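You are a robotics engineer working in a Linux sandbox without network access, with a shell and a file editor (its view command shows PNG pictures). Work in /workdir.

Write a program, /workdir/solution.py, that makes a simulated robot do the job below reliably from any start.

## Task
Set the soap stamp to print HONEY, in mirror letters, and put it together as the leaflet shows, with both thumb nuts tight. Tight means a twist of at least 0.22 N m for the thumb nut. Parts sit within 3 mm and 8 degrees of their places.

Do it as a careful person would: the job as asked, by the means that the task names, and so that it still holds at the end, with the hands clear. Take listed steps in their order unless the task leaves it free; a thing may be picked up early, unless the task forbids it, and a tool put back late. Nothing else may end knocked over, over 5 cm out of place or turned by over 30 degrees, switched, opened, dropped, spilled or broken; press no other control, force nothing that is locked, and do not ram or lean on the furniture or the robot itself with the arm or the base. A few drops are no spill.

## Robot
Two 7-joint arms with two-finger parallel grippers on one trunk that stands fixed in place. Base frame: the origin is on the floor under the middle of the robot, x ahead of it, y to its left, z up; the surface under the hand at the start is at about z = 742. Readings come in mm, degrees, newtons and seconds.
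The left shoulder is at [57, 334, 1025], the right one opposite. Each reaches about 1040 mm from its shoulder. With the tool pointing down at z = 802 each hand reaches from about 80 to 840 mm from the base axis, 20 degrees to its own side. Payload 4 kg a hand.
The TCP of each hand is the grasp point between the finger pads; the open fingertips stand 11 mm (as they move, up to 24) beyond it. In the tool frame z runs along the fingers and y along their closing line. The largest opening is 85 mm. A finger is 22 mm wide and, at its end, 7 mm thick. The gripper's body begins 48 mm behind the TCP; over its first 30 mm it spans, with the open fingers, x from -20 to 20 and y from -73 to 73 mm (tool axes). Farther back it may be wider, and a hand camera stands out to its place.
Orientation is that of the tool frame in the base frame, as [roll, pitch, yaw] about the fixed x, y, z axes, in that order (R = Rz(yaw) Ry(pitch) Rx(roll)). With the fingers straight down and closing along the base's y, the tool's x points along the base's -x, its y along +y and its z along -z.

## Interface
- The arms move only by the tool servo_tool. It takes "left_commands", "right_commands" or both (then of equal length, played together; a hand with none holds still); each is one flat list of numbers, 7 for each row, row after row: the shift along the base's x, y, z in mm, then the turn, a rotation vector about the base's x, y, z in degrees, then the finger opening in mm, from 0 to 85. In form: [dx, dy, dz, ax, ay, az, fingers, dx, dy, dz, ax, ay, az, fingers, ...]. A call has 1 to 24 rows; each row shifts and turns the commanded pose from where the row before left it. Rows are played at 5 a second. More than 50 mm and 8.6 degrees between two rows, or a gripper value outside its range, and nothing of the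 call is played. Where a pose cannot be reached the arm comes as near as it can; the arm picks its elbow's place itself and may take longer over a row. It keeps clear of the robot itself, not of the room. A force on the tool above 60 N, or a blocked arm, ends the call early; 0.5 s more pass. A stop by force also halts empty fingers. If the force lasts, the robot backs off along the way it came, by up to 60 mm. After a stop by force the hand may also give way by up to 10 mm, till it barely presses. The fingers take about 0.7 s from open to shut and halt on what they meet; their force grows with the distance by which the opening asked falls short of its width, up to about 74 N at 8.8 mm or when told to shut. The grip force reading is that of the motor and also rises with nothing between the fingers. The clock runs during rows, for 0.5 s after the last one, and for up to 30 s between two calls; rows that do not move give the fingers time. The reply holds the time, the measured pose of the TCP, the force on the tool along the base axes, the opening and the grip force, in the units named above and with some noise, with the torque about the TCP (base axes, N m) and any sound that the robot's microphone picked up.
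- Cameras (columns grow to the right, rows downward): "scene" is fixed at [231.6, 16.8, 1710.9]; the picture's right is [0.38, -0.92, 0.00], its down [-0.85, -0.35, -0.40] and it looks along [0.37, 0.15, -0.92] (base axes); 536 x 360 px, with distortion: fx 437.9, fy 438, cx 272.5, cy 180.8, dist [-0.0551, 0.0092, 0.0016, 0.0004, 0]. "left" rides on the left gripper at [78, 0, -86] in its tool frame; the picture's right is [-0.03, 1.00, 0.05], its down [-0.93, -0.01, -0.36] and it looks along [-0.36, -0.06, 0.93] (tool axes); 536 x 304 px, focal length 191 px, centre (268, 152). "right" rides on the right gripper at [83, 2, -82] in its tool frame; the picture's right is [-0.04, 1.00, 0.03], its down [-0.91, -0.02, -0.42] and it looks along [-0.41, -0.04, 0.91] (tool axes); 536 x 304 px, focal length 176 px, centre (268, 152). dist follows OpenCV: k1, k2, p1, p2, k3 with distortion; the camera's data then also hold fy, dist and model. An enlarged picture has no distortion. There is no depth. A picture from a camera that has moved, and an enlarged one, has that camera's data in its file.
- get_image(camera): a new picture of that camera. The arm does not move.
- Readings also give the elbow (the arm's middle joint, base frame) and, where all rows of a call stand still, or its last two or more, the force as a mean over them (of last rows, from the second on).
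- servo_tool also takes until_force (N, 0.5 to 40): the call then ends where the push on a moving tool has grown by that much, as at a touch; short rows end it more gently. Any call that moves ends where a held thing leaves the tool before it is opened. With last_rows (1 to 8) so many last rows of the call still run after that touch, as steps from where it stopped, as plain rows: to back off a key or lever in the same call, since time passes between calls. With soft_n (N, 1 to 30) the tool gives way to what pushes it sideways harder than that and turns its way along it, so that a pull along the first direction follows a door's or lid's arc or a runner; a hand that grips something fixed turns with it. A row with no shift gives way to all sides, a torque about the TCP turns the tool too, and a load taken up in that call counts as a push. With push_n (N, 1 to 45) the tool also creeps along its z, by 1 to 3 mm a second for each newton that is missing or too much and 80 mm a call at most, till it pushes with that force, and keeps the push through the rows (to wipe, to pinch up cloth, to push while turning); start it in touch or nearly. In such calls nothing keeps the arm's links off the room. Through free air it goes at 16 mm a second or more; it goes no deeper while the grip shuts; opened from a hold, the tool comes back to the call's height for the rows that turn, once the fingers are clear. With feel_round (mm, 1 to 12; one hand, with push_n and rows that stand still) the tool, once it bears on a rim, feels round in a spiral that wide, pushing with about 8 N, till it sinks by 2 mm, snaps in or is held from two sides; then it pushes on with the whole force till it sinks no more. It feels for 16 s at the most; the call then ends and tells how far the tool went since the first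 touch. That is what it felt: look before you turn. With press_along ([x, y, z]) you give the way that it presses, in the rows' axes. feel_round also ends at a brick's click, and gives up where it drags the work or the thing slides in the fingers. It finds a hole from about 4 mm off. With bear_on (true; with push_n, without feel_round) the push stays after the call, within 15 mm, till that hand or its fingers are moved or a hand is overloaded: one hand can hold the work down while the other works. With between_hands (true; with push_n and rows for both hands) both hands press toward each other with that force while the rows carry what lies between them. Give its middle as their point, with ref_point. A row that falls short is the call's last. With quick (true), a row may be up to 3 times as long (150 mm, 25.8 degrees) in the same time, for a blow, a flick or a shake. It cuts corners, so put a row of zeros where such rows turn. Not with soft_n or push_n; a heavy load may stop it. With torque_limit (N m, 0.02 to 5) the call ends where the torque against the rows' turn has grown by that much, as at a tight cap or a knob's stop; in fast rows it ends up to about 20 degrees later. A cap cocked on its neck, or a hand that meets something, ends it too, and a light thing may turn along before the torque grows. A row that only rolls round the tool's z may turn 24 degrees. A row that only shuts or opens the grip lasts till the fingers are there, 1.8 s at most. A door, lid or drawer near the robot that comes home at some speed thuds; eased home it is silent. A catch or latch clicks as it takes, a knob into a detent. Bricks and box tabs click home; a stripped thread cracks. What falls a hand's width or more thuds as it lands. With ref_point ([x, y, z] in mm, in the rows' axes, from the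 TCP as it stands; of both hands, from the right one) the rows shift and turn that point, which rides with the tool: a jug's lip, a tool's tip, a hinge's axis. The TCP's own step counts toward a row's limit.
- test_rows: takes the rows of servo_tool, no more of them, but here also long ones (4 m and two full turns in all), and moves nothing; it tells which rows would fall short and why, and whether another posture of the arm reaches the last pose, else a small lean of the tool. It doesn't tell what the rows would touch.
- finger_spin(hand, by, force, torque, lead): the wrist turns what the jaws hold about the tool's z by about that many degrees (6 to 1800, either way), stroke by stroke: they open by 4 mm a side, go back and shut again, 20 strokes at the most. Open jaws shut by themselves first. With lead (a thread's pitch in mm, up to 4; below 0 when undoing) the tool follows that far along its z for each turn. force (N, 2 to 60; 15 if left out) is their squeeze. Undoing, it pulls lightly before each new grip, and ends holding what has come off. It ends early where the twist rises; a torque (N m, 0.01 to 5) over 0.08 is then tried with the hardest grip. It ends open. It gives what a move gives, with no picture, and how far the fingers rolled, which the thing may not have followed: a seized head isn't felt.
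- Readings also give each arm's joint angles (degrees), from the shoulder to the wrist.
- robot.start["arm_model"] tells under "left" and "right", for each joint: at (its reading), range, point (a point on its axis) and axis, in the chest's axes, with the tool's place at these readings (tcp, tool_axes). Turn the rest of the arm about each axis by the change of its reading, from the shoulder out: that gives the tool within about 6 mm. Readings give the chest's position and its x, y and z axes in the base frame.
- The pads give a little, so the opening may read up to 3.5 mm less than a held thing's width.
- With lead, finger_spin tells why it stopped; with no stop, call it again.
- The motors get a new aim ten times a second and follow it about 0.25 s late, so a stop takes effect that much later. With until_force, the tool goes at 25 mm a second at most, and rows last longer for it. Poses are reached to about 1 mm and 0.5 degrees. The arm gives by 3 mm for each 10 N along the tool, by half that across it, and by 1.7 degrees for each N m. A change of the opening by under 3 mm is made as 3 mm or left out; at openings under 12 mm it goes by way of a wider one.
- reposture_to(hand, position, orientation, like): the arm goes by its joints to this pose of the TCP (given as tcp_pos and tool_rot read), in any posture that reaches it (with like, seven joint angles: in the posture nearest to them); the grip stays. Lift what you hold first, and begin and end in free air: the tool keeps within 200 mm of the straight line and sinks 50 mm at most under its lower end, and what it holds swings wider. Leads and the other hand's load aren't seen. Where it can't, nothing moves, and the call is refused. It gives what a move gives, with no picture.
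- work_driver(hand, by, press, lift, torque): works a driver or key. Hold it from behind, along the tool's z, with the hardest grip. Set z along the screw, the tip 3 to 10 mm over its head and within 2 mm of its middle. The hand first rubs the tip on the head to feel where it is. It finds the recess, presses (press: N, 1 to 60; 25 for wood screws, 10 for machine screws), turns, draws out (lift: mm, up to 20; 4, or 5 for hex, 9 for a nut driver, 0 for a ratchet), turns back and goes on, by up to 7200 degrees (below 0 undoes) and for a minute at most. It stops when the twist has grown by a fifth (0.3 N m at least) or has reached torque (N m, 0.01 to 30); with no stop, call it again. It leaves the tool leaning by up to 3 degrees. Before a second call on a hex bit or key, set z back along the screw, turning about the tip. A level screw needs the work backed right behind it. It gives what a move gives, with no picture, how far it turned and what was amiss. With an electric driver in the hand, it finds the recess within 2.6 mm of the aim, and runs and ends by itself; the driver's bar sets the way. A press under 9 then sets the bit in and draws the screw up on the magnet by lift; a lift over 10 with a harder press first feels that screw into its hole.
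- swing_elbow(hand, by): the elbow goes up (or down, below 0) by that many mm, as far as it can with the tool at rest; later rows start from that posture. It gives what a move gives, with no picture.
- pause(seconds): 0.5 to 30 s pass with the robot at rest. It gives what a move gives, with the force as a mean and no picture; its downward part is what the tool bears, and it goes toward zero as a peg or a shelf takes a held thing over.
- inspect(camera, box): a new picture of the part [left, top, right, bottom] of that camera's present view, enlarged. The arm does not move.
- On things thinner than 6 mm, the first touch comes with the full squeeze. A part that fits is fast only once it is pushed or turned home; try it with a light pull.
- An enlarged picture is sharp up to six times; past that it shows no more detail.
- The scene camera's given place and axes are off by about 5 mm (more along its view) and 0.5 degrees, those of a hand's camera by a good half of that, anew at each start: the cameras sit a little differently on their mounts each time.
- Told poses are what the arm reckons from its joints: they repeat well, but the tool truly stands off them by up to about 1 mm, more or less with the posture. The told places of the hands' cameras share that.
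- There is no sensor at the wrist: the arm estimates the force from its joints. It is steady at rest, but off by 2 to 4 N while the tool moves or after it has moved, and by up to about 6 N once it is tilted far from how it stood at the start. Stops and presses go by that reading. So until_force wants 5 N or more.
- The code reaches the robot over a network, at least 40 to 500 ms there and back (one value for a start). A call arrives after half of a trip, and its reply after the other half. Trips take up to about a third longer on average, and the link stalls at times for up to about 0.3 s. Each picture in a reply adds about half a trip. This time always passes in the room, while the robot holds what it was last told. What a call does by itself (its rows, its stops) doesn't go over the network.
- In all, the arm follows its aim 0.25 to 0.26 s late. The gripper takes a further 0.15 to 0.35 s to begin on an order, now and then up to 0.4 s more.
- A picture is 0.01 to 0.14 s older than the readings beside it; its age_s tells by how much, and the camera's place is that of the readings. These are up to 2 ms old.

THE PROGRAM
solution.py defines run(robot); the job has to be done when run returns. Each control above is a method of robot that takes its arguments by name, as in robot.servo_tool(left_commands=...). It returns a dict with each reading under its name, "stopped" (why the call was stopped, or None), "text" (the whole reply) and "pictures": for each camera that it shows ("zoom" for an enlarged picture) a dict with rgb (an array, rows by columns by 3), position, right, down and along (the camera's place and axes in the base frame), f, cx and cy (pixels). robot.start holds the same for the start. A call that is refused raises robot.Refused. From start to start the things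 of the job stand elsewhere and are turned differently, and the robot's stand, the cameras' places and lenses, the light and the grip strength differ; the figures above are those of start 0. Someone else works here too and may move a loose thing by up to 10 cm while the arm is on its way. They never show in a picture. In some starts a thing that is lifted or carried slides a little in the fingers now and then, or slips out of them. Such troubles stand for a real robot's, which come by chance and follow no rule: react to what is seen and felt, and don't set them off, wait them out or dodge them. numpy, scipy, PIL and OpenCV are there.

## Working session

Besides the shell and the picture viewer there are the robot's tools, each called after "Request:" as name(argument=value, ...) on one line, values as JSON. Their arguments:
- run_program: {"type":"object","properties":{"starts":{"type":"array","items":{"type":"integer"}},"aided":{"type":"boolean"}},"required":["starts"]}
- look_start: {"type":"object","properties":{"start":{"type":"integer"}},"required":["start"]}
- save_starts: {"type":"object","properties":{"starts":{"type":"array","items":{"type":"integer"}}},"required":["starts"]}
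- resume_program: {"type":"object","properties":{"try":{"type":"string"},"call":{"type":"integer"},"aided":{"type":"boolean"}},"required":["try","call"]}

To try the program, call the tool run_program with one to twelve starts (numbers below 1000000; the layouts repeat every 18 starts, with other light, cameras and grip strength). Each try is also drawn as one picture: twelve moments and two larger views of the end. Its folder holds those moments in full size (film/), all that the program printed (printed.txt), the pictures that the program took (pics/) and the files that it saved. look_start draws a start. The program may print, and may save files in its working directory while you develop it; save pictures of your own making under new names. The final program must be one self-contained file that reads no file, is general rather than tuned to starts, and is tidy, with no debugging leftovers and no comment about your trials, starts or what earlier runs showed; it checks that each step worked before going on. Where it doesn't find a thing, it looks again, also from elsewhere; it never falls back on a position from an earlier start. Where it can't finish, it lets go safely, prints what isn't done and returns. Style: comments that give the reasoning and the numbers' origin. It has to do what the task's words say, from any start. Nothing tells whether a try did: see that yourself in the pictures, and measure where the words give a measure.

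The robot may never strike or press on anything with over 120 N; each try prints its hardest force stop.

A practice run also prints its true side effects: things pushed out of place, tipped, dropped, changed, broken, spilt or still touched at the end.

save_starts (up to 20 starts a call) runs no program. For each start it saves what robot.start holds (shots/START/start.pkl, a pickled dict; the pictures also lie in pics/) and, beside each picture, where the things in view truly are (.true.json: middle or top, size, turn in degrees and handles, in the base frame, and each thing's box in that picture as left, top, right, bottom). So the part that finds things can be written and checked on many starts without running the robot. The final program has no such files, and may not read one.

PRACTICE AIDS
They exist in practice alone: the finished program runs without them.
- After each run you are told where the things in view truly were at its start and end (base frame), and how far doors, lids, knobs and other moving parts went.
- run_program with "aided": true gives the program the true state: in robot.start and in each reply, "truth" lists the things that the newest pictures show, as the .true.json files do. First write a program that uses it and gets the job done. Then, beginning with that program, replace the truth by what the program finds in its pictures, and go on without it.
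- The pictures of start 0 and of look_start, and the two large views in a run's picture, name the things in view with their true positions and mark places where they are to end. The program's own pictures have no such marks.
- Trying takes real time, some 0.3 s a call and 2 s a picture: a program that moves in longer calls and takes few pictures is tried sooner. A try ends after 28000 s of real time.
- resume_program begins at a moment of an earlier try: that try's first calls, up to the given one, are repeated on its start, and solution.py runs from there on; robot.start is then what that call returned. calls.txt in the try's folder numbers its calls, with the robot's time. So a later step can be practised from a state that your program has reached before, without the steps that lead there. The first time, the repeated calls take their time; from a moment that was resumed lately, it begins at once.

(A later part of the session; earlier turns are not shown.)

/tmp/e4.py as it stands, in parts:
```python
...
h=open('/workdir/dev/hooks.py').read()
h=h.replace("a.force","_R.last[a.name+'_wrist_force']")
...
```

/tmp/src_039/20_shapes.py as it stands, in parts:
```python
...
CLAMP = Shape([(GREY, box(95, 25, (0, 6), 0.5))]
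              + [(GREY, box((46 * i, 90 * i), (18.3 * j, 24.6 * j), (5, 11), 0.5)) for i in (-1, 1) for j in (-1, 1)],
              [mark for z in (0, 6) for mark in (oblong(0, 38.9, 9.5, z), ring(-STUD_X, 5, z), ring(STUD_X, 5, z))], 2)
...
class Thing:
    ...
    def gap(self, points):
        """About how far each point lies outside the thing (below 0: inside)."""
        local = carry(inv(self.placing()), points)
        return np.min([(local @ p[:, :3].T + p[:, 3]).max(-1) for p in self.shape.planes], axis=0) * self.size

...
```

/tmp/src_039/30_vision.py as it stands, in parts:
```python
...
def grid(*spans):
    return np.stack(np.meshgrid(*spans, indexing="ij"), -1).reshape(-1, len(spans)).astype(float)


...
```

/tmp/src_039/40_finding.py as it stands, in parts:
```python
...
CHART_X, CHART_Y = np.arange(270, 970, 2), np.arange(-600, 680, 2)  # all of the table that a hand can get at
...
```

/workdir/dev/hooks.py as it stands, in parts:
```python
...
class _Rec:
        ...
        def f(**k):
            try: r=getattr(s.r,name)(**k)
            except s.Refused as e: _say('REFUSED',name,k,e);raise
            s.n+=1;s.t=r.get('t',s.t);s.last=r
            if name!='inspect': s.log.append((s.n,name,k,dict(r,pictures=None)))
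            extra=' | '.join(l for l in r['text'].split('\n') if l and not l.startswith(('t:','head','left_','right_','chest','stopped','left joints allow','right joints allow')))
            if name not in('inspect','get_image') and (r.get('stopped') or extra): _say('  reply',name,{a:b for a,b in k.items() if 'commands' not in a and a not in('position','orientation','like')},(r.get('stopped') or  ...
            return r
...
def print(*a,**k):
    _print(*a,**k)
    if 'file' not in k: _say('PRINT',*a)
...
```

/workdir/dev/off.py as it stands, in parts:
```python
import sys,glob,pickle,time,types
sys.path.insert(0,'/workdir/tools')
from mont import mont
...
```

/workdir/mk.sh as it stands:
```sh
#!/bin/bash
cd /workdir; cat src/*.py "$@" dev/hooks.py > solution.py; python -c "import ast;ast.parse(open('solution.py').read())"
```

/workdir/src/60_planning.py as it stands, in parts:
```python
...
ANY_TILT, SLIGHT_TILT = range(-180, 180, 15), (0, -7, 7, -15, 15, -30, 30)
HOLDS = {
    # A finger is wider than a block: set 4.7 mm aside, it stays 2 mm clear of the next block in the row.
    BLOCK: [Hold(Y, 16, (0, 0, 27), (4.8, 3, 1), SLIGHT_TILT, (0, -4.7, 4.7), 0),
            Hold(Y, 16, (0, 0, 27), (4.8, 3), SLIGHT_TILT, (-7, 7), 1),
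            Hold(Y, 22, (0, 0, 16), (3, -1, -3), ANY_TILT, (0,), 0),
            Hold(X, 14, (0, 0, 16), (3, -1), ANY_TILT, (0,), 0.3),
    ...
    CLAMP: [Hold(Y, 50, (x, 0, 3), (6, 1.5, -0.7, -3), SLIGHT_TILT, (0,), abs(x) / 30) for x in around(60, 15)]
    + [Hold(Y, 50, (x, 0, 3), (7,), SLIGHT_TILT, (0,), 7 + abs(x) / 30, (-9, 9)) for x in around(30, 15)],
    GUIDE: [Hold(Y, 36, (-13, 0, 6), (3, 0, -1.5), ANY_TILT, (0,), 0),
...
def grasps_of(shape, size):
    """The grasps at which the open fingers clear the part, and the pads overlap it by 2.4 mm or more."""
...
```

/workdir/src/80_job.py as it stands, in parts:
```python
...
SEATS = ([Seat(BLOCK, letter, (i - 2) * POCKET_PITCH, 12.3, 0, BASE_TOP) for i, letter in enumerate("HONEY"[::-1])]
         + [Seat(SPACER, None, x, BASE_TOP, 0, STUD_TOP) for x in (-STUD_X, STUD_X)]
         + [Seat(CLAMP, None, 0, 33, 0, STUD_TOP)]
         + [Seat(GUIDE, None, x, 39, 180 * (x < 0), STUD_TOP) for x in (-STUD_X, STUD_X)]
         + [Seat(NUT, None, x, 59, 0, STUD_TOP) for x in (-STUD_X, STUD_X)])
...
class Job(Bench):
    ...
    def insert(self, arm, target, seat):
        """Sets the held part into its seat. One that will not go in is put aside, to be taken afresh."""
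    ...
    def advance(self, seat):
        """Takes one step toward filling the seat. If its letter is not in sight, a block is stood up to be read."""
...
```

```bash
cd /workdir && python - <<'E'
import sys
sys.path.insert(0,'/workdir/tools'); from ed import *
sub('60',"(x, 0, 3), (7,), SLIGHT_TILT","(x, 0, 3), (6, 4.5), SLIGHT_TILT")
E
./mk.sh; awk 'length>120' src/*.py; python - <<'E'
import sys
src=''.join(open(f'/workdir/src/{n}').read() for n in sorted(__import__('os').listdir('/workdir/src')) if n.endswith('.py'))
g={}
exec(src,g)
gs=g['grasps_of'](g['CLAMP'],1.0)
print(len(gs), sum(x.cost>=7 for x in gs))
E
df -h /workdir | tail -1; cat dev/mkres.py; cat dev/res.py | head -40
```

```text
720 280
/dev/vda        252G  6.0G   76G   8% /
# python dev/mkres.py run view_index  -> dev/res.py : restores the job's state as of that view
exec(open('/workdir/dev/off.py').read())
run,i=sys.argv[1],int(sys.argv[2]);R=rawviews(run);c=R[i]
st,L=pickle.load(open(f'/workdir/runs/{run}/rec.pkl','rb'))
blob=pickle.dumps((st,{k:c[k] for k in('things','mounted','table')},{h:[(r['mount'],r['palette']) for r in R if r['arm']==h][-1] for h in('left','right')}))
open('/workdir/dev/res.py','w').write(f'''
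import pickle as _p0,types as _ty
_st,_c,_M=_p0.loads({blob!r})
_init=Bench.__init__
def _ri(j,robot):
    _init(j,_ty.SimpleNamespace(start=_st))
    for a in j.arms:
        a.robot=robot;a.note(robot.start);a.mount,a.palette=_M[a.name];a.opening=min(85,a.width)
    T=[]
    for p in _c['things']:
        t=Thing(globals()[p[0]],p[1],p[2]);t.letter,t.score=p[3:];T.append(t)
    m=_c['mounted'];j.table=_c['table'];j.base=T[0];j.origin=j.base.T;j.mounted=[t.moved(inv(j.base.T)@t.T) for t in T[1:1+m]]
    j.fixtures=[t for t in T[1+m:] if t.shape not in KINDS];j.loose=[t for t in T[1+m:] if t.shape in KINDS]
Bench.__init__=_ri
''')

import pickle as _p0,types as _ty
_st,_c,_M=_p0.loads(b'\x80\x04\x95d#\x00\x00\x00\x00\x00\x00}\x94(\x8c\x07stopped\x94N\x8c\x04text\x94X\xb1\x02\x00\x00t: 0.0\nleft_tcp_pos: [519.7, 159.6, 1017.7]\nleft_tool_rot: [180.0, 0.0, -180.0]\nleft_wrist_force: [0.0, 0.0, 0.0]\nleft_torque: [0.0, 0.0, 0.0]\nleft_gripper_width: 85.1\nleft_grasp_force: 0.0\nleft_joint angles: [-4.1, 31.9, -42.0, 76.8, 21.2, 79.1, 142.5]\nleft_elbow: [278.0, 353.0, 1383.9]\nright_tcp_pos: [449.6, -305.0, 1050.6]\nright_tool_rot: [179.9, 0.0, -180.0]\nright_wrist_force: [0.0, 0.0, 0.0]\nright_torque: [0.0, 0.0, 0.0]\nright_gripper_width: 85.1\nright_grasp_force: 0.0\nright_joint angles: [-47.3, 35.5, -86.6, 90.8, 35.5, 87.3, 139.5]\nright_elbow: [214.0, -514.0, 1371.0]\nchest position: [-0.1, -0.0, 1024.8]\nchest axes: [[1.0, -0.0005, 0.0], [0.0005, 1.0, 0.0], [0.0, 0.0, 1.0]]\x94\x8c\x01t\x94G\x00\x00\x00\x00\x00\x00\x00\x00\x8c\x0cleft_tcp_pos\x94]\x94(G@\x80=\x99\x99\x99\x99\x9aG@c\xf333333G@\x8f\xcd\x99\x99\x99\x99\x9ae\x8c\rleft_tool_rot\x94]\x94(G@f\x80\x00\x00\x00\x00\x00G\x00\x00\x00\x00\x00\x00\x00\x00G\xc0f\x80\x00\x00\x00\x00\x00e\x8c\x10left_wrist_force\x94]\x94(G\x00\x00\x00\x00\x00\x00\x00\x00G\x00\x00\x00\x00\x00\x00\x00\x00G\x00\x00\x00\x00\x00\x00\x00\x00e\x8c\x0bleft_torque\x94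]\x94(G\x00\x00\x00\x00\x00\x00\x00\x00G\x00\x00\x00\x00\x00\x00\x00\x00G\x00\x00\x00\x00\x00\x00\x00\x00e\x8c\x12left_gripper_width\x94G@UFfffff\x8c\x10left_grasp_force\x94G\x00\x00\x00\x00\x00\x00\x00\x00\x8c\x11left_joint angles\x94]\x94(G\xc0\x10ffffffG@?\xe6fffffG\xc0E\x00\x00\x00\x00\x00\x00G@S333333G@5333333G@S\xc6fffffG@a\xd0\x00\x00\x00\x00\x00e\x8c\nleft_elbow\x94]\x94(G@q`\x00\x00\x00\x00\x00G@v\x10\x00\x00\x00\x00\x00G@\x95\x9f\x99\x99\x99\x99\x9ae\x8c\rright_tcp_pos\x94]\x94(G@|\x19\x99\x99\x99\x99\x9aG\xc0s\x10\x00\x00\x00\x00\x00G@\x90jfffffe\x8c\x0eright_tool_rot\x94]\x94(G@f|\xcc\xcc\xcc\xcc\xcdG\x00\x00\x00\x00\x00\x00\x00\x00G\xc0f\x80\x00\x00\x00\x00\x00e\x8c\x11right_wrist_force\x94]\x94(G\x00\x00\x00\x00\x00\x00\x00\x00G\x00\x00\x00\x00\x00\x00\x00\x00G\x00\x00\x00\x00\x00\x00\x00\x00e\x8c\x0cright_torque\x94]\x94(G\x00\x00\x00\x00\x00\x00\x00\x00G\x00\x00\x00\x00\x00\x00\x00\x00G\x00\x00\x00\x00\x00\x00\x00\x00e\x8c\x13right_gripper_width\x94G@UFfffff\x8c\x11right_grasp_force\x94G\x00\x00\x00\x00\x00\x00\x00\x00\x8c\x12right_joint angles\x94]\x94(G\xc0G\xa6fffffG@A\xc0\x00\x00\x00\x00\x00G\xc0U\xa6fffffG@V\xb333333G@A\xc0\x00\x00\x00\x00\x00G@U\xd333333G@ap\x00\x00\x00\x00\x00e\x8c\x0bright_elbow\x94]\x94(G@j\xc0\x00\x00\x00\x00\x00G\xc0\x80\x10\x00\x00\x00\x00\x00G@\x95l\x00\x00\x00\x00\x00e\x8c\x0echest position\x94]\x94(G\xbf\xb9\x99\x99\x99\x99\x99\x9aG\x80\x00\x00\x00\x00\x00\x00\x00G@\x90\x0333333e\x8c\nchest axes\x94]\x94(]\x94(G?\xf0\x00\x00\x00\x00\x00\x00G\xbf@bM\xd2\xf1\xa9\xfcG\x00\x00\x00\x00\x00\x00\x00\x00e]\x94(G?@bM\xd2\xf1\xa9\xfcG?\xf0\x00\x00\x00\x00\x00\x00G\x00\x00\x00\x00\x00\x00\x00\x00e]\x94(G\x00\x00\x00\x00\x00\x00\x00\x00G\x00\x00\x00\x00\x00\x00\x00\x00G?\xf0\x00\x00\x00\x00\x00\x00ee\x8c\x08pictures\x94}\x94(\x8c\x05scene\x94}\x94(\x8c\x08position\x94\x8c\x16numpy._core.multiarray\x94\x8c\x0c_reconstruct\x94\x93\x94\x8c\x05numpy\x94\x8c\x07ndarray\x94\x93\x94K\x00\x85\x94C\x01b\x94\x87\x94R\x94(K\x01K\x03\x85\x94h0\x8c\x05dtype\x94\x93\x94\x8c\x02f8\x94\x89\x88\x87\x94R\x94(K\x03\x8c\x01<\x94NNNJ\xff\xff\xff\xffJ\xff\xff\xff\xffK\x00t\x94b\x89C\x18\x9a\x99\x99\x99\x99\xa9`@33333\x7f\x87\xc0333333\x91@\x94t\x94b\x8c\x05right\x94h/h2K\x00\x85\x94h4\x87\x94R\x94(K\x01K\x03\x85\x94h<\x89C\x18a\xc3\xd3+e\x19\xea?2\xe6\xae%\xe4\x83\xe2\xbf\x00\x00\x00\x00\x00\x00\x00\x00\x94t\x94b\x8c\x04down\x94h/h2K\x00\x85\x9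4h4\x87\x94R\x94(K\x01K\x03\x85\x94h<\x89C\x18>yX\xa85\xcd\xc3\xbf\t\xf9\xa0g\xb3\xea\xcb\xbf\x84\x9e\xcd\xaa\xcf\xd5\xee\xbf\x94t\x94b\x8c\x05along\x94h/h2K\x00\x85\x94h4\x87\x94R\x94(K\x01K\x03\x85\x94h<\x89C\x18\xd7\xa3p=\n\xd7\xe1?\x12\xa5\xbd\xc1\x17&\xe9?[\xd3\xbc\xe3\x14\x1d\xd1\xbf\x94t\x94b\x8c\x01f\x94G@{\xeb33333\x8c\x02cx\x94G@p\x9efffff\x8c\x02cy\x94G@fC33333\x8c\x02fy\x94G@{\xfc\xcc\xcc\xcc\xcc\xcd\x8c\x04dist\x94h/h2K\x00\x85\x94h4\x87\x94R\x94(K\x01K\x05\x85\x94h<\x89C(\x03\t\x8a\x1fc\xee\xba\xbfn\xa3\x01\xbc\x05\x12\xa4?-C\x1c\xeb\xe26\x1a?a2U0*\xa93?\x00\x00\x00\x00\x00\x00\x00\x00\x94t\x94b\x8c\x05model\x94\x8c\x06radial\x94\x8c\x05age_s\x94G?\xa1\xeb\x85\x1e\xb8Q\xec\x8c\x03rgb\x94Nu\x8c\x05right\x94}\x94(\x8c\x08position\x94h/h2K\x00\x85\x94h4\x87\x94R\x94(K\x01K\x03\x85\x94h<\x89C\x18fffff\xf6v@fffff&s\xc0fffff\xb8\x91@\x94t\x94b\x8c\x05right\x94h/h2K\x00\x85\x94h4\x87\x94R\x94(K\x01K\x03\x85\x94h<\x89C\x18\xac\xad\xd8_vO\xae?\'\xa0\x89\xb0\xe1\xe9\xef?\xc7\xba\xb8\x8d\x06\xf0\xa6\xbf\x94t\x94b\x8c\x04down\x94h/h2K\x00\x85\x94h4\x87\x94R\x94(K\x01K\x03\x85\x94h<\x89C\x18\xb8@\x82\xe2\xc7\x98\xed?\xbak\t\xf9\xa0g\xa3\xbf\x0f\x9c3\xa2\xb47\xd8?\x94t\x94b\x8c\x05along\x94h/h2K\x00\x85\x94h4\x87\x94R\x94(K\x01K\x03\x85\x94h<\x89C\x18\x99*\x18\x95\xd4\t\xd8?\xcaT\xc1\xa8\xa4N\xb0\xbf\x116<\xbdR\x96\xed\xbf\x94t\x94bhVG@d\xb9\x99\x99\x99\x99\x9a\x8c\x02cx\x94G@p\xc0\x00\x00\x00\x00\x00\x8c\x02cy\x94G@c\x00\x00\x00\x00\x00\x00\x8c\x05age_s\x94G?\xa6\x04\x18\x93t\xbcjhdNu\x8c\x04left\x94}\x94(\x8c\x08position\x94h/h2K\x00\x85\x94h4\x87\x94R\x94(K\x01K\x03\x85\x94h<\x89C\x18\x9a\x99\x99\x99\x99\xb1{@\x9a\x99\x99\x99\x99\x99d@\x9a\x99\x99\x99\x993\x91@\x94t\x94b\x8c\x05right\x94h/h2K\x00\x85\x94h4\x87\x94R\x94(K\x01K\x03\x85\x94h<\x89C\x18\xd2o_\x07\xce\x19\xb1?\xb0\x03\xe7\x8c(\xed\xef?\xc5\x8f1w-!o\xbf\x94t\x94b\x8c\x04down\x94h/h2K\x00\x85\x94h4\x87\x94R\x94(K\x01K\x03\x85\x94h<\x89C\x18\xa7y\xc7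):\x92\xeb?6\xcd;N\xd1\x91\xac\xbf\xbe\x9f\x1a/\xdd$\xe0?\x94t\x94b\x8c\x05along\x94h/h2K\x00\x85\x94h4\x87\x94R\x94(K\x01K\x03\x85\x94h<\x89C\x18a\xc3\xd3+e\x19\xe0?j\xdeq\x8a\x8e\xe4\xa2\xbfo\x12\x83\xc0\xca\xa1\xeb\xbf\x94t\x94bhVG@eFfffff\x8c\x02cx\x94G@p\xc0\x00\x00\x00\x00\x00\x8c\x02cy\x94G@c\x00\x00\x00\x00\x00\x00\x8c\x05age_s\x94G?\x92n\x97\x8dO\xdf;hdNuu\x8c\tarm_model\x94}\x94(h\x86}\x94(\x8c\x02at\x94]\x94(G\xc0\x10\x85\x1e\xb8Q\xeb\x85G@?\xf0\xa3\xd7\n=qG\xc0E\x06fffffG@S0\xa3\xd7\n=qG@5+\x85\x1e\xb8Q\xecG@S\xc8\xf5\xc2\x8f\\)G@a\xd0\x00\x00\x00\x00\x00e\x8c\x05range\x94]\x94(]\x94(G\xc0e\xe0\x00\x00\x00\x00\x00G@e\xe0\x00\x00\x00\x00\x00e]\x94(G\xc0_\x80\x00\x00\x00\x00\x00G@_\x80\x00\x00\x00\x00\x00e]\x94(G\xc0e\xe0\x00\x00\x00\x00\x00G@e\xe0\x00\x00\x00\x00\x00e]\x94(G@\x00\x00\x00\x00\x00\x00\x00G@b \x00\x00\x00\x00\x00e]\x94(G\xc0e\xe0\x00\x00\x00\x00\x00G@e\xe0\x00\x00\x00\x00\x00e]\x94(G\xc0]@\x00\x00\x00\x00\x00G@]@\x00\x00\x00\x00\x00e]\x94(G\xc0e\xe0\x00\x00\x00\x00\x00G@e\xe0\x00\x00\x00\x00\x00ee\x8c\x05point\x94]\x94(]\x94(G@N\x00\x00\x00\x00\x00\x00G@t\xa0\x00\x00\x00\x00\x00G\xc0`\x0c\xcc\xcc\xcc\xcc\xcde]\x94(G@M\xcc\xcc\xcc\xcc\xcc\xcdG@t\xf6fffffG\x00\x00\x00\x00\x00\x00\x00\x00e]\x94(G@eFfffffG@u\xdb33333G@fP\x00\x00\x00\x00\x00e]\x94(G@q^fffffG@v\x0c\xcc\xcc\xcc\xcc\xcdG@vt\xcc\xcc\xcc\xcc\xcde]\x94(G@{Q\x99\x99\x99\x99\x9aG@k\xe9\x99\x99\x99\x99\x9aG@t&fffffe]\x94(G@\x80<\xcc\xcc\xcc\xcc\xcdG@c\xfc\xcc\xcc\xcc\xcc\xcdG@r\xe8\x00\x00\x00\x00\x00e]\x94(G@\x80<\xcc\xcc\xcc\xcc\xcdG@c\xf9\x99\x99\x99\x99\x9aG@`\xe0\x00\x00\x00\x00\x00ee\x8c\x04axis\x94]\x94(]\x94(G\x00\x00\x00\x00\x00\x00\x00\x00G\x00\x00\x00\x00\x00\x00\x00\x00G\xbf\xf0\x00\x00\x00\x00\x00\x00e]\x94(G\xbf\xb2u%F\n\xa6LG?\xef\xea\xb3g\xa0\xf9\tG\x00\x00\x00\x00\x00\x00\x00\x00e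]\x94(G?\xe0\xe2\x19e+\xd3\xc3G?\xa3\x81\xd7\xdb\xf4\x87\xfdG?\xeb\'\xbb/\xecV\xd6e]\x94(G?\xe0l\xf4\x1f!-wG?\xe9\x02\xde\x00\xd1\xb7\x17G\xbf\xd6\xac\xd9\xe8>B[e]\x94(G?\xe8\xf3Mj\x16\x1eOG\xbf\xe3\x1d\x14\xe3\xbc\xd3[G\xbf\xc8\x10bM\xd2\xf1\xaae]\x94(G?\xe3v_\xd8\xad\xab\x9fG?\xe9f\xcfA\xf2\x12\xd7G?:6\xe2\xeb\x1cC-e]\x94(G?C\xa9*0U2aG?\x1a6\xe2\xeb\x1cC-G\xbf\xf0\x00\x00\x00\x00\x00\x00ee\x8c\x06slides\x94]\x94(\x89\x89\x89\x89\x89\x89\x89e\x8c\x03tcp\x94]\x94(G@\x80=\x99\x99\x99\x99\x9aG@c\xf9\x99\x99\x99\x99\x9aG\xc0\x1c\x00\x00\x00\x00\x00\x00e\x8c\ttool_axes\x94]\x94(]\x94(G\xbf\xf0\x00\x00\x00\x00\x00\x00G\xbfC\xa9*0U2aG\xbfC\xa9*0U2ae]\x94(G\xbfC\xa9*0U2aG?\xf0\x00\x00\x00\x00\x00\x00G?\x1a6\xe2\xeb\x1cC-e]\x94(G?C\xa9*0U2aG?\x1a6\xe2\xeb\x1cC-G\xbf\xf0\x00\x00\x00\x00\x00\x00eeuhe}\x94(h\xaa]\x94(G\xc0G\xa1G\xae\x14z\xe1G@A\xc6fffffG\xc0U\xa8Q\xeb\x85\x1e\xb8G@V\xb3\xd7\n=p\xa4G@A\xb9\x99\x99\x99\x99\x9aG@U\xd1\xeb\x85\x1e\xb8RG@aqG\xae\x14z\xe1eh\xac]\x94(]\x94(G\xc0e\xe0\x00\x00\x00\x00\x00G@e\xe0\x00\x00\x00\x00\x00e]\x94(G\xc0_\x80\x00\x00\x00\x00\x00G@_\x80\x00\x00\x00\x00\x00e]\x94(G\xc0e\xe0\x00\x00\x00\x00\x00G@e\xe0\x00\x00\x00\x00\x00e]\x94(G@\x00\x00\x00\x00\x00\x00\x00G@b \x00\x00\x00\x00\x00e]\x94(G\xc0e\xe0\x00\x00\x00\x00\x00G@e\xe0\x00\x00\x00\x00\x00e]\x94(G\xc0]@\x00\x00\x00\x00\x00G@]@\x00\x00\x00\x00\x00e]\x94(G\xc0e\xe0\x00\x00\x00\x00\x00G@e\xe0\x00\x00\x00\x00\x00eeh\xb5]\x94(]\x94(G@N\x00\x00\x00\x00\x00\x00G\xc0t\xa0\x00\x00\x00\x00\x00G\xc0`\x0c\xcc\xcc\xcc\xcc\xcde]\x94(G@L\x0c\xcc\xcc\xcc\xcc\xcdG\xc0t\xd9\x99\x99\x99\x99\x9aG\x00\x00\x00\x00\x00\x00\x00\x00e]\x94(G@`\xcc\xcc\xcc\xcc\xcc\xcdG\xc0z\xbc\xcc\xcc\xcc\xcc\xcdG@effffffe]\x94(G@j\xc6fffffG\xc0\x80\x0c\xcc\xcc\xcc\xcc\xcdG@u\xa0\x00\x00\x00\x00\x00e]\x94(G@w\x14\xcc\xcc\xcc\xcc\xcdG\xc0wffffffG@uC33333e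]\x94(G@|\x1b33333G\xc0s\x19\x99\x99\x99\x99\x9aG@t\xf6fffffe]\x94(G@|\x1b33333G\xc0s\x11\x99\x99\x99\x99\x9aG@d\xfc\xcc\xcc\xcc\xcc\xcdeeh\xbe]\x94(]\x94(G\x00\x00\x00\x00\x00\x00\x00\x00G\x00\x00\x00\x00\x00\x00\x00\x00G?\xf0\x00\x00\x00\x00\x00\x00e]\x94(G?\xe7\x804m\xc5\xd69G?\xe5\xb7\xe9\x0f\xf9rGG\x00\x00\x00\x00\x00\x00\x00\x00e]\x94(G\xbf\xd9A [\xc0\x1a7G?\xdbS\xf7\xce\xd9\x16\x87G\xbf\xea\t\x02\xde\x00\xd1\xb7e]\x94(G\xbf\xe0BZ\xeec\x1f\x8aG?\xe4]c\x88e\x94\xafG?\xe2\x92\xa3\x05S&\x18e]\x94(G\xbf\xe8Q\xeb\x85\x1e\xb8RG\xbf\xe4\xbf\xb1[W>\xabG?\xa7e\xfd\x8a\xda\xb9\xf5e]\x94(G\xbf\xe4\xc4\x9b\xa5\xe3S\xf8G?\xe8Xy=\xd9\x7fcG?R\x05\xbc\x01\xa3n/e]\x94(G\xbfC\xa9*0U2aG\xbf`bM\xd2\xf1\xa9\xfcG?\xf0\x00\x00\x00\x00\x00\x00eeh\xc7]\x94(\x89\x89\x89\x89\x89\x89\x89eh\xc9]\x94(G@|\x1c\xcc\xcc\xcc\xcc\xcdG\xc0s\x0c\xcc\xcc\xcc\xcc\xcdG@9\xe6fffffeh\xcb]\x94(]\x94(G\xbf\xf0\x00\x00\x00\x00\x00\x00G\x00\x00\x00\x00\x00\x00\x00\x00G\xbfC\xa9*0U2ae]\x94(G\x00\x00\x00\x00\x00\x00\x00\x00G?\xf0\x00\x00\x00\x00\x00\x00G?`bM\xd2\xf1\xa9\xfce]\x94(G?C\xa9*0U2aG?`bM\xd2\xf1\xa9\xfcG\xbf\xf0\x00\x00\x00\x00\x00\x00eeuuu}\x94(\x8c\x06things\x94]\x94((\x8c\x04BASE\x94h/h2K\x00\x85\x94h4\x87\x94R\x94(K\x01K\x04K\x04\x86\x94h9\x8c\x02f8\x94\x89\x88\x87\x94R\x94(K\x03h=NNNJ\xff\xff\xff\xffJ\xff\xff\xff\xffK\x00t\x94b\x89C\x80\xc4\xd7bK\xed^\xed\xbf\x1d\x8f\xf7\xf9\xb8g\xd9?\x00\x00\x00\x00\x00\x00\x00\x00\xa0g\xe3X\xb7\xed\x84@ \x8f\xf7\xf9\xb8g\xd9\xbf\xc1\xd7bK\xed^\xed\xbf\x00\x00\x00\x00\x00\x00\x00\x00t\x178\xd2\x14\x94/@\x00\x00\x00\x00\x00\x00\x00\x00\x00\x00\x00\x00\x00\x00\x00\x00\x00\x00\x00\x00\x00\x00\xf0?\xc2\xea\x88\x8dLl\x87@\x00\x00\x00\x00\x00\x00\x00\x00\x00\x00\x00\x00\x00\x00\x00\x00\x00\x00\x00\x00\x00\x00\x00\x00\x00\x00\x00\x00\x00\x00\xf0?\x94t\x94bh-\x8c\x06scalar\x94\x93\x94h9\x8c\x02f8\x94\x89\x88\x87\x94R\x94(K\x03h=NNNJ\xff\xff\xff\xffJ\xff\xff\xff\xffK\x00t\x94bC\x08\x04%\xe9\x0e\xb7\x11\xf1?\x94\x86\x94R\x94Nh\xffj\x02\x01\x00\x00C\x08\xf3\x80\xfc`\x1a"\xe9?\x94\x86\x94R\x94t\x94(\x8c\x05BLOCK\x94h/h2K\x00\x85\x94h4\x87\x94R\x94(K\x01K\x04K\x04\x86\x94h\xfa\x89C\x80NP\x1f\xd3\x9b\x7f\xed\xbf\xfd\xccx\x85t\xce\xd8?\xec\x8f\x19C6jY>\xe6:\xcf^\xd6\xd9\x85@\xa0\xb1x\x85t\xce\xd8\xbfMp\x1f\xd3\x9b\x7f\xed\xbf\x8c2\x0f\xbb\x1c\xc0\x84\xbe\x98\x91\xdf+\xdaR<@\x8eq-m\x1eud\xbeOZ\xbf\x96\x13\\\x84\xbe`\x11\x00\x00\x00\x00\xf0?\xffj\xf1LF\xd5\x87@\x00\x0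0\x00\x00\x00\x00\x00\x00\x00\x00\x00\x00\x00\x00\x00\x00\x00\x00\x00\x00\x00\x00\x00\x00\x00\x00\x00\x00\x00\x00\xf0?\x94t\x94bh\xffj\x02\x01\x00\x00C\x08\x04%\xe9\x0e\xb7\x11\xf1?\x94\x86\x94R\x94\x8c\x01Y\x94h\xffj\x02\x01\x00\x00C\x08\x8dX\xda\xb2\xf8m\xe6?\x94\x86\x94R\x94t\x94(j\x0b\x01\x00\x00h/h2K\x00\x85\x94h4\x87\x94R\x94(K\x01K\x04K\x04\x86\x94h\xfa\x89C\x80O@%\x15\xb2Z\xed\xbfw\x87\xe3>A{\xd9?#\x0f\x9e\xbc\xb5\xc3/>\x93\xfb\xa4\x8cEd\x85@\x7f\xa3\xe3>A{\xd9\xbf\x07 %\x15\xb2Z\xed\xbf\xae\xff;>\xdd\x92\x1b>\x7f!\x9d\xc1\x8d\x1b6@M\xd8S&PP1>\x16\xe2\x97L\xb7\xa3)\xbc\x98\x11\x00\x00\x00\x00\xf0?\xffj\xf1LF\xd5\x87@\x00\x00\x00\x00\x00\x00\x00\x00\x00\x00\x00\x00\x00\x00\x00\x00\x00\x00\x00\x00\x00\x00\x00\x00\x00\x00\x00\x00\x00\x00\xf0?\x94t\x94bh\xffj\x02\x01\x00\x00C\x08\x04%\xe9\x0e\xb7\x11\xf1?\x94\x86\x94R\x94\x8c\x01E\x94h\xffj\x02\x01\x00\x00C\x08\x8a\xd8\xcbM\xda\x9c\xe2?\x94\x86\x94R\x94t\x94(j\x0b\x01\x00\x00h/h2K\x00\x85\x94h4\x87\x94R\x94(K\x01K\x04K\x04\x86\x94h\xfa\x89C\x80\xb7\x07Q\xf6\xd9c\xed\xbf\xedn\xdb\x01\xe7P\xd9?\xcfz9\x9c\x11\x99L\xbe\x0b\xc0\xe8c\xbd\xee\x84@\xa9\x8a\xdb\x01\xe7P\xd9\xbf\x1d\xe7P\xf6\xd9c\xed\xbf\xa8[\xca\x96\xc8\xfb\x80>n\xdbt8V\xf1.@K\x93\x18xLNd>\x85\xe5c\x82+N\x80>t\x11\x00\x00\x00\x00\xf0?\xffj\xf1LF\xd5\x87@\x00\x00\x00\x00\x00\x00\x00\x00\x00\x00\x00\x00\x00\x00\x00\x00\x00\x00\x00\x00\x00\x00\x00\x00\x00\x00\x00\x00\x00\x00\xf0?\x94t\x94bh\xffj\x02\x01\x00\x00C\x08\x04%\xe9\x0e\xb7\x11\xf1?\x94\x86\x94R\x94\x8c\x01N\x94h\xffj\x02\x01\x00\x00C\x08\xceJ"\x1a\xa3K\xe4?\x94\x86\x94R\x94t\x94(\x8c\nTYPE_BOARD\x94h/h2K\x00\x85\x94h4\x87\x94R\x94(K\x01K\x04K\x04\x86\x94h\xfa\x89C\x80\xb6O\x03\xcdL]\xc8?\xdfJ\xf7b9j\xef\xbf\x00\x00\x00\x00\x00\x00\x00\x00\x81\xd0\r\xc28\xf3\x84@\xdfJ\xf7b9j\xef?\xb7O\x03\xcdL]\xc8?\x00\x00\x00\x00\x00\x00\x00\x00$\xc3\x97\x10\x11lp@\x00\x00\x00\x00\x00\x00\x00\x00\x00\x00\x00\x00\x00\x00\x00\x00\x00\x00\x00\x00\x00\x00\xf0?\xc2\xea\x88\x8dLl\x87@\x00\x00\x00\x00\x00\x00\x00\x00\x00\x00\x00\x00\x00\x00\x00\x00\x00\x00\x00\x00\x00\x00\x00\x00\x00\x00\x00\x00\x00\x00\xf0?\x94t\x94bh\xffj\x02\x01\x00\x00C\x08\x04%\xe9\x0e\xb7\x11\xf1?\x94\x86\x94R\x94Nh\xffj\x02\x01\x00\x00C\x08\xb4q.\x97@]\xe1?\x94\x86\x94R\x94t\x94(\x8c\x0eFITTINGS_BOARD\x94h/h2K\x00\x85\x94h4\x87\x94R\x94(K\x01K\x04K\x04\x86\x94h\xfa\x89C\x80\x13\xd8\x0c\x85\xb9g\xc5\xbf<\x10\xd8t\xa4\x8c\xef?\x00\x00\x00\x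00\x00\x00\x00\x00&$\xaf..\x12\x84@<\x10\xd8t\xa4\x8c\xef\xbf\x14\xd8\x0c\x85\xb9g\xc5\xbf\x00\x00\x00\x00\x00\x00\x00\x00\x7f\x9a:\x05p-n\xc0\x00\x00\x00\x00\x00\x00\x00\x00\x00\x00\x00\x00\x00\x00\x00\x00\x00\x00\x00\x00\x00\x00\xf0?\xc2\xea\x88\x8dLl\x87@\x00\x00\x00\x00\x00\x00\x00\x00\x00\x00\x00\x00\x00\x00\x00\x00\x00\x00\x00\x00\x00\x00\x00\x00\x00\x00\x00\x00\x00\x00\xf0?\x94t\x94bh\xffj\x02\x01\x00\x00C\x08\xe3|\xb5^\xc6F\xf1?\x94\x86\x94R\x94Nh\xffj\x02\x01\x00\x00C\x08\xdd\xbe\xb2\x04\x8e<\xdd?\x94\x86\x94R\x94t\x94(\x8c\x07LEAFLET\x94h/h2K\x00\x85\x94h4\x87\x94R\x94(K\x01K\x04K\x04\x86\x94h\xfa\x89C\x80\xc8\x93\xef\xe2\xb2\xf2\xef?\\\x8c\xf1C2*\xad?\x00\x00\x00\x00\x00\x00\x00\x00H\x85l\x96\x0b)\x89@]\x8c\xf1C2*\xad\xbf\xc8\x93\xef\xe2\xb2\xf2\xef?\x00\x00\x00\x00\x00\x00\x00\x00\x88\xa3X2\xf7\xa0:@\x00\x00\x00\x00\x00\x00\x00\x00\x00\x00\x00\x00\x00\x00\x00\x00\x00\x00\x00\x00\x00\x00\xf0?\x97\xccN\xa1\x86l\x87@\x00\x00\x00\x00\x00\x00\x00\x00\x00\x00\x00\x00\x00\x00\x00\x00\x00\x00\x00\x00\x00\x00\x00\x00\x00\x00\x00\x00\x00\x00\xf0?\x94t\x94bh\xffj\x02\x01\x00\x00C\x08\nB\x1c\xbe\xc4\xd5\xee?\x94\x86\x94R\x94Nh\xffj\x02\x01\x00\x00C\x08/\x97^\x87\x00Q\xda?\x94\x86\x94R\x94t\x94(j\x0b\x01\x00\x00h/h2K\x00\x85\x94h4\x87\x94R\x94(K\x01K\x04K\x04\x86\x94h\xfa\x89C\x80\x9dN&X\x0f=\xaa\xbe4\x01\x00\xee\xd8z\xe6\xbf\x0e\x919:%\xc6\xe6\xbf\t\x1f\xec\xc5\rB\x88@\xd1\x11\xd4\xb3A\x8a\xbd\xbe\xe5z9:%\xc6\xe6?\xb4\xd8\xff\xed\xd8z\xe6\xbf\xad\xce0`\x88\x9ce@\xe5\xe1\xff\xff\xff\xff\xef?d\xd4!\xc98\x9d\xa7>\xb0)\x01\xf8\xad\x16\xbe\xbe>/\x84\xa6\n\xa8\x87@\x00\x00\x00\x00\x00\x00\x00\x00\x00\x00\x00\x00\x00\x00\x00\x00\x00\x00\x00\x00\x00\x00\x00\x00\x00\x00\x00\x00\x00\x00\xf0?\x94t\x94bh\xffj\x02\x01\x00\x00C\x08\x04%\xe9\x0e\xb7\x11\xf1?\x94\x86\x94R\x94\x8c\x01O\x94h\xffj\x02\x01\x00\x00C\x08\xf7\x8c\x96\xe2\x81A\xe7?\x94\x86\x94R\x94t\x94(\x8c\x03NUT\x94h/h2K\x00\x85\x94h4\x87\x94R\x94(K\x01K\x04K\x04\x86\x94h\xfa\x89C\x80J\x7f\xd9g\xc0F\xee?\x1b\xd8\xc9d\x9b\xb8\xd4\xbf\xb3\xcb\x17OM\xc2\x8a\xbeF\xf8\xa28\xed\x0f\x83@\\\xe3\xc9d\x9b\xb8\xd4?\x17Z\xd9g\xc0F\xee?\x18\xcd\x81\xb1\xee\x07\xa4\xbesUl\xdd\x16\xe1s\xc0\x1c\xe2\xe9D-\xa1\x99>\xd7x7\xa1?\xc9\xa0>\x1c\x0e\x00\x00\x00\x00\xf0?:O\xad\x90L\xac\x87@\x00\x00\x00\x00\x00\x00\x00\x00\x00\x00\x00\x00\x00\x00\x00\x00\x00\x00\x00\x00\x00\x00\x00\x00\x00\x00\x00\x00\x00\x00\xf0?\x94t\x94bh\xffj\x02\x01\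x00\x00C\x08\x04%\xe9\x0e\xb7\x11\xf1?\x94\x86\x94R\x94Nh\xffj\x02\x01\x00\x00C\x08g\xa2/\xfe\xfb\x10\xe7?\x94\x86\x94R\x94t\x94(jn\x01\x00\x00h/h2K\x00\x85\x94h4\x87\x94R\x94(K\x01K\x04K\x04\x86\x94h\xfa\x89C\x80\xe1{\xa8\x06\xd8\xf1\xee?\xa8ac\xfe\xe3L\xd0\xbf\xe4JJ\xae\xc4\x11\xc6\xbe#@6\xd6:(\x82@\x89\x90f\xfe\xe3L\xd0?V\x10\xa6\x06\xd8\xf1\xee?e\x9a`\xef\xb77\xd8>g\xfa\xfe\xfb\xe8e_\xc0.\xb9\xb8\xb1\xcc\x02\xb2>\xbf}\xc1\x00\xbe:\xda\xbe\xee^\xfd\xff\xff\xff\xef?\xfbCW\xadL\xac\x87@\x00\x00\x00\x00\x00\x00\x00\x00\x00\x00\x00\x00\x00\x00\x00\x00\x00\x00\x00\x00\x00\x00\x00\x00\x00\x00\x00\x00\x00\x00\xf0?\x94t\x94bh\xffj\x02\x01\x00\x00C\x08\x04%\xe9\x0e\xb7\x11\xf1?\x94\x86\x94R\x94Nh\xffj\x02\x01\x00\x00C\x08D\xdf\x16\x85\x1a]\xe5?\x94\x86\x94R\x94t\x94(\x8c\x05GUIDE\x94h/h2K\x00\x85\x94h4\x87\x94R\x94(K\x01K\x04K\x04\x86\x94h\xfa\x89C\x80\x0e\xe7\xd5\n\xdf+\xd6\xbf\x9aKSb\xb9\x04\xee?\xc2\x15\xf3\xd2W\x8c\xad>\xd1\xee\xfa#68\x83@:tSb\xb9\x04\xee\xbf\x04\x94\xd5\n\xdf+\xd6\xbf\xc9\xcb\x87nIS\xb0\xben~\t\x1a\x18Fq\xc0\xfe$i3|d\xa4\xbe\x15y\xc0\x9f\xc9\x83\xb3\xber\x02\x00\x00\x00\x00\xf0?\xe9L\xd4\x9cL\xac\x87@\x00\x00\x00\x00\x00\x00\x00\x00\x00\x00\x00\x00\x00\x00\x00\x00\x00\x00\x00\x00\x00\x00\x00\x00\x00\x00\x00\x00\x00\x00\xf0?\x94t\x94bh\xffj\x02\x01\x00\x00C\x08\x04%\xe9\x0e\xb7\x11\xf1?\x94\x86\x94R\x94Nh\xffj\x02\x01\x00\x00C\x08\xbc\xc6\'\xb2J\xe5\xe4?\x94\x86\x94R\x94t\x94(j\x0b\x01\x00\x00h/h2K\x00\x85\x94h4\x87\x94R\x94(K\x01K\x04K\x04\x86\x94h\xfa\x89C\x80\xd8>j\xbb\x16\xf0\xd8?\x05?\xc3z\x19\xd2\xeb?i\\\x0c9\x1er\xd3?\x19g.\x87\xeeE\x81@\x03\xac|\x14\xf87\xd3?2\xec\x80H\xbf\x91\xc8?\x94\x15U\xd6\x11\xe6\xed\xbfn\x86OG\t\xbah@8\xa6u\xb01\xdc\xeb\xbf\x04\x8c&\x8f\xc2#\xdd?\xaa\x8e\xfb\xd2\xfc\xd7\xc7\xbf\x89i]\xfeh\xed\x87@\x00\x00\x00\x00\x00\x00\x00\x00\x00\x00\x00\x00\x00\x00\x00\x00\x00\x00\x00\x00\x00\x00\x00\x00\x00\x00\x00\x00\x00\x00\xf0?\x94t\x94bh\xffj\x02\x01\x00\x00C\x08\x04%\xe9\x0e\xb7\x11\xf1?\x94\x86\x94R\x94Nh\xffj\x02\x01\x00\x00C\x08\xfb\xf8K{\x9d9\xe4?\x94\x86\x94R\x94t\x94(j\x89\x01\x00\x00h/h2K\x00\x85\x94h4\x87\x94R\x94(K\x01K\x04K\x04\x86\x94h\xfa\x89C\x80\xd4\x81\xefGo\xd9\xe0?gg{\x81k4\xeb?Wb\xed\x9d\x9f\xbf\x80>\xd6\xbc\xa5O\xa6\xb2\x83@D\x85{\x81k4\xeb\xbf\x0fn\xefGo\xd9\xe0?\x99\xcd-\xb7\x9d\x90\x8f>6r\x13\'z~h\xc0\x9bac\x9e\x1c\x04\x82>\xc0.\xd6\xa2\xe7\xdb\x8e\xbe\xf8\x10\x00\x00\x00\x00\xf0?\xc0Xs\x92L\xac\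x87@\x00\x00\x00\x00\x00\x00\x00\x00\x00\x00\x00\x00\x00\x00\x00\x00\x00\x00\x00\x00\x00\x00\x00\x00\x00\x00\x00\x00\x00\x00\xf0?\x94t\x94bh\xffj\x02\x01\x00\x00C\x08\x04%\xe9\x0e\xb7\x11\xf1?\x94\x86\x94R\x94Nh\xffj\x02\x01\x00\x00C\x08\xb1\xae\xd5z3\t\xe4?\x94\x86\x94R\x94t\x94(j\x0b\x01\x00\x00h/h2K\x00\x85\x94h4\x87\x94R\x94(K\x01K\x04K\x04\x86\x94h\xfa\x89C\x80\xb6\xbdb\xa9\x8c\xa8\xc7\xbf*\x99\x85\xa7\xdar\xef?h}/m\xe6\xbd\xae>\xcd\xa4@\xf3\xb9\x9b\x83@\x17\xb6\x85\xa7\xdar\xef\xbfU\x18c\xa9\x8c\xa8\xc7\xbfLB\xaf\xa2t\xeb\xae>r\xc0\x9f\xa1qGr@c4\xbc\xc0\xd6\x08\xb2>\\\xae\x84\xd4G\x7f\xa8\xbe\xbe\x02\x00\x00\x00\x00\xf0?\x96\xad o\x93\xb0\x87@\x00\x00\x00\x00\x00\x00\x00\x00\x00\x00\x00\x00\x00\x00\x00\x00\x00\x00\x00\x00\x00\x00\x00\x00\x00\x00\x00\x00\x00\x00\xf0?\x94t\x94bh\xffj\x02\x01\x00\x00C\x08\x04%\xe9\x0e\xb7\x11\xf1?\x94\x86\x94R\x94\x8c\x01K\x94h\xffj\x02\x01\x00\x00C\x08\xd5\xc0\xa7\xc8\xef\xf4\xe3?\x94\x86\x94R\x94t\x94(\x8c\x05CLAMP\x94h/h2K\x00\x85\x94h4\x87\x94R\x94(K\x01K\x04K\x04\x86\x94h\xfa\x89C\x80\'\xf9+\xef\x0e`\xd6?\xabu\xdc\x9a\t\xfb\xed\xbfW\x0f&\x9f\xb9\x86\xc0\xbe\xd2\x86\x80\xd3\x82\xd0\x85@\x0e\xbd\xdc\x9a\t\xfb\xed?)\xee+\xef\x0e`\xd6?D\xc3v\x0f\xe5&\x9d>"\xfe\xd4\x80\xac"n\xc0\xe1\x84=\x98\xfc\xe8\x92>\xbd\xbc\\\xea\xe1\xc1\xc0\xbef\xb8\xff\xff\xff\xff\xef?;\x1d\xe2\xb2\x17\x07\x88@\x00\x00\x00\x00\x00\x00\x00\x00\x00\x00\x00\x00\x00\x00\x00\x00\x00\x00\x00\x00\x00\x00\x00\x00\x00\x00\x00\x00\x00\x00\xf0?\x94t\x94bh\xffj\x02\x01\x00\x00C\x08\x04%\xe9\x0e\xb7\x11\xf1?\x94\x86\x94R\x94Nh\xffj\x02\x01\x00\x00C\x08\xcf\r\x91\xb9X&\xe3?\x94\x86\x94R\x94t\x94(j\x0b\x01\x00\x00h/h2K\x00\x85\x94h4\x87\x94R\x94(K\x01K\x04K\x04\x86\x94h\xfa\x89C\x802\xad\xe6\x1c\'\xd1\xc8?\xfd\xf9\xed\xe4\x8dd\xef\xbf!j\x81\xb8,7)\xbe\xd8"\xed\xbc7S\x83@\x80\x1c\xee\xe4\x8dd\xef?\xe7\x91\xe6\x1c\'\xd1\xc8?\x18e\xdc\xd4\xebbU\xbez\xec{\x93\xe7Lo@\xe9u\xe3\xf1y\x97U>3OoP\x85\xde\x10>\x97\x11\x00\x00\x00\x00\xf0?En\xd2i\x93\xb0\x87@\x00\x00\x00\x00\x00\x00\x00\x00\x00\x00\x00\x00\x00\x00\x00\x00\x00\x00\x00\x00\x00\x00\x00\x00\x00\x00\x00\x00\x00\x00\xf0?\x94t\x94bh\xffj\x02\x01\x00\x00C\x08\x04%\xe9\x0e\xb7\x11\xf1?\x94\x86\x94R\x94\x8c\x01L\x94h\xffj\x02\x01\x00\x00C\x08\x10\x16\x8b$]>\xe2?\x94\x86\x94R\x94t\x94(\x8c\x06SPACER\x94h/h2K\x00\x85\x94h4\x87\x94R\x94(K\x01K\x04K\x04\x86\x94h\xfa\x89C\x803\xe4hJ4\xfc\xef?\x1b\x08\xd3\x18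,+\x9f\xbfD&\x05\xb6\xac\xc4\xb4\xbe\xf7\xd7+\xff\x80\xaf\x84@\x87~\xd0\x18,+\x9f? \xd8hJ4\xfc\xef?:y\xf5BE\xff\xa0\xbe\xc8z\x9e\t\x96uc\xc0{\x91z\xf6n\x04\xb5>5Uc\xba0s\x9f>\xdc\x01\x00\x00\x00\x00\xf0?\xcd\xe6\x9b\x94L\xac\x87@\x00\x00\x00\x00\x00\x00\x00\x00\x00\x00\x00\x00\x00\x00\x00\x00\x00\x00\x00\x00\x00\x00\x00\x00\x00\x00\x00\x00\x00\x00\xf0?\x94t\x94bh\xffj\x02\x01\x00\x00C\x08\x04%\xe9\x0e\xb7\x11\xf1?\x94\x86\x94R\x94Nh\xffj\x02\x01\x00\x00C\x08\xe0\xe6\xa0D;\xe7\xdd?\x94\x86\x94R\x94t\x94(j\xdb\x01\x00\x00h/h2K\x00\x85\x94h4\x87\x94R\x94(K\x01K\x04K\x04\x86\x94h\xfa\x89C\x80\xf6"\x1e\xfd\xf8\xff\xef?\xf7Rl\x8a\xd7.e?\x1a\xb5>\t\xd5y\xd4\xbe\xdf\x83\xe5\x8d\x80\xee\x80@T\x13\x04\x89\xd7.e\xbf*V\x1f\xfd\xf8\xff\xef?\xd6b\xf1\x8d=\xa4\xc1>0%K\x0c:?n\xc0\x9c\x02iZ\xa7\x7f\xd4>o\x9a\xb8\xd6\x1d\x89\xc1\xbe 2\xfe\xff\xff\xff\xef?\xf2\x07\x94\xa9L\xac\x87@\x00\x00\x00\x00\x00\x00\x00\x00\x00\x00\x00\x00\x00\x00\x00\x00\x00\x00\x00\x00\x00\x00\x00\x00\x00\x00\x00\x00\x00\x00\xf0?\x94t\x94bh\xffj\x02\x01\x00\x00C\x08\x04%\xe9\x0e\xb7\x11\xf1?\x94\x86\x94R\x94Nh\xffj\x02\x01\x00\x00C\x08\xf0\xe9\x8dP`\xec\xdc?\x94\x86\x94R\x94t\x94e\x8c\x07mounted\x94K\x03\x8c\x05table\x94h\xffj\x02\x01\x00\x00C\x08\xc2\xea\x88\x8dLl\x87@\x94\x86\x94R\x94u}\x94(\x8c\x04left\x94h/h2K\x00\x85\x94h4\x87\x94R\x94(K\x01K\x04K\x04\x86\x94h9\x8c\x02f8\x94\x89\x88\x87\x94R\x94(K\x03h=NNNJ\xff\xff\xff\xffJ\xff\xff\xff\xffK\x00t\x94b\x89C\x80\xbe\xb5\xc0\xac\xcd\xc9\xb1\xbf\xbe9\xbdQ+\x97\xeb\xbf\x1ea~\x9e\x88\x0e\xe0\xbf\x98X\xb9\r\xdb\x98S@\xcb\xc6\xfb\xc40\xec\xef?\xe3\x10;\xd2;]\xae\xbf\x91\xfaK\xcf\x18\x8e\xa2\xbf\x85iY\xb1!\xc3\x1a@ec\xa0\x8c\x87dX?\x9c\x9f\xb8\x039\x19\xe0\xbf\x94\x9fc\xec\xd8\xa7\xeb?P$\'\xd5\xbe\x87V\xc0\x00\x00\x00\x00\x00\x00\x00\x00\x00\x00\x00\x00\x00\x00\x00\x00\x00\x00\x00\x00\x00\x00\x00\x00\x00\x00\x00\x00\x00\x00\xf0?\x94t\x94b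]\x94(G?\xca\xd6\x00\xe0\x00\x00\x00G?\xbdj\x94\xc0\x00\x00\x00G\xbf\xd9\x8d.@\x00\x00\x00e\x86\x94\x8c\x05right\x94h/h2K\x00\x85\x94h4\x87\x94R\x94(K\x01K\x04K\x04\x86\x94h9\x8c\x02f8\x94\x89\x88\x87\x94R\x94(K\x03h=NNNJ\xff\xff\xff\xffJ\xff\xff\xff\xffK\x00t\x94b\x89C\x80\x14\xc4\xafD\x97\x9e\xae\xbf(\x96W\x83\x94\x8a\xed\xbf~\xf1\xe0\x18TM\xd8\xbf\xfeX\xe3}\x94\xf1S@\',\xafdZ\xe8\xef?3Y\x8c8\xb7(\xa3\xbf\xe71\xc30\xa2\xe9\xb0\xbfx1;\x99T\xae\xf2?{V\xb0,\x87\xf3\xa7?\xad\xdd\x06&\x1a|\xd8\xbf\xa6\xb8\x08&\x15\x87\xed?0\x0f\xef\xbe\x84|U\xc0\x00\x00\x00\x00\x00\x00\x00\x00\x00\x00\x00\x00\x00\x00\x00\x00\x00\x00\x00\x00\x00\x00\x00\x00\x00\x00\x00\x00\x00\x00\xf0?\x94t\x94b]\x94(G?\xd1\xc1\x8e\x00\x00\x00\x00G?\xc11\x9c\xc0\x00\x00\x00G\xbf\xd5\xdc\xa8\xa0\x00\x00\x00e\x86\x94u\x87\x94.')
_init=Bench.__init__
def _ri(j,robot):
    _init(j,_ty.SimpleNamespace(start=_st))
    for a in j.arms:
        a.robot=robot;a.note(robot.start);a.mount,a.palette=_M[a.name];a.opening=min(85,a.width)
    T=[]
    for p in _c['things']:
        t=Thing(globals()[p[0]],p[1],p[2]);t.letter,t.score=p[3:];T.append(t)
    m=_c['mounted'];j.table=_c['table'];j.base=T[0];j.origin=j.base.T;j.mounted=[t.moved(inv(j.base.T)@t.T) for t in T[1:1+m]]
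    j.fixtures=[t for t in T[1+m:] if t.shape not in KINDS];j.loose=[t for t in T[1+m:] if t.shape in KINDS]
Bench.__init__=_ri
```

```bash
cd /workdir && python dev/mkres.py 039_start77 71 && cat > dev/x1.py <<'E'

def _asm(j):
    j.arms[0].wall=614
    P=grid(CHART_X,CHART_Y,[j.table+1]);j.wood=np.all([f.gap(P)>0 for f in j.fixtures]+[P[:,0]>350],0).reshape(len(CHART_X),-1)
    HOLDS[CLAMP]=[h for h in HOLDS[CLAMP] if h.cost>=7];grasps_of.cache_clear()
    try:
        while len(j.mounted)<8 and j.lifts<4: j.advance(SEATS[len(j.mounted)])
    except Setback as e: print(e)
Job.assemble=_asm
E
./mk.sh dev/res.py dev/x1.py; cut -c1-160 runs/042_start77/log.txt | head
```

```text
[0 0 v-1] PLAN right clamp [ 757.2 -185.8  764.2] y95.7 t0.0 s0.51 -> clamp [649.3 106.1 779.2] y29.5 t0.0 s0.00 w47.6 tilt 0/0 tip [-57.2   0.    5.7] final
[12 619 v1]   SEEN clamp [ 757.3 -186.8  764.2] y95.7 t0.0 s0.65 d [ 0.1 -1.  -0. ]
[26 631 v2]   HOLD w46.7/47.6 off [ 1.2 -0.   0. ] r-0.5
[38 644 v3]   SEEK d [ 0.8  0.6 -0.1] 4.52 max 1.1
[49 653 v4]   SLIDE [ 0.  -0.2] r0.0
[49 653 v4]   BASE d [ 0.7  0.5 -0.2]
[55 665 v4]   LOWER 12 short -0.2 [-0.   0.1] F [-1.7, -3.3, 2.2]
[68 677 v6]   SEEN clamp [649.9 106.3 779.2] y29.1 t0.0 s0.51 d [-0.  -0.4 -0.2]
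[68 677 v6]   SITS True [-0.1 -0.3  0. ]
[68 677 v6]   SITS True [-0.1 -0.3  0. ]
```

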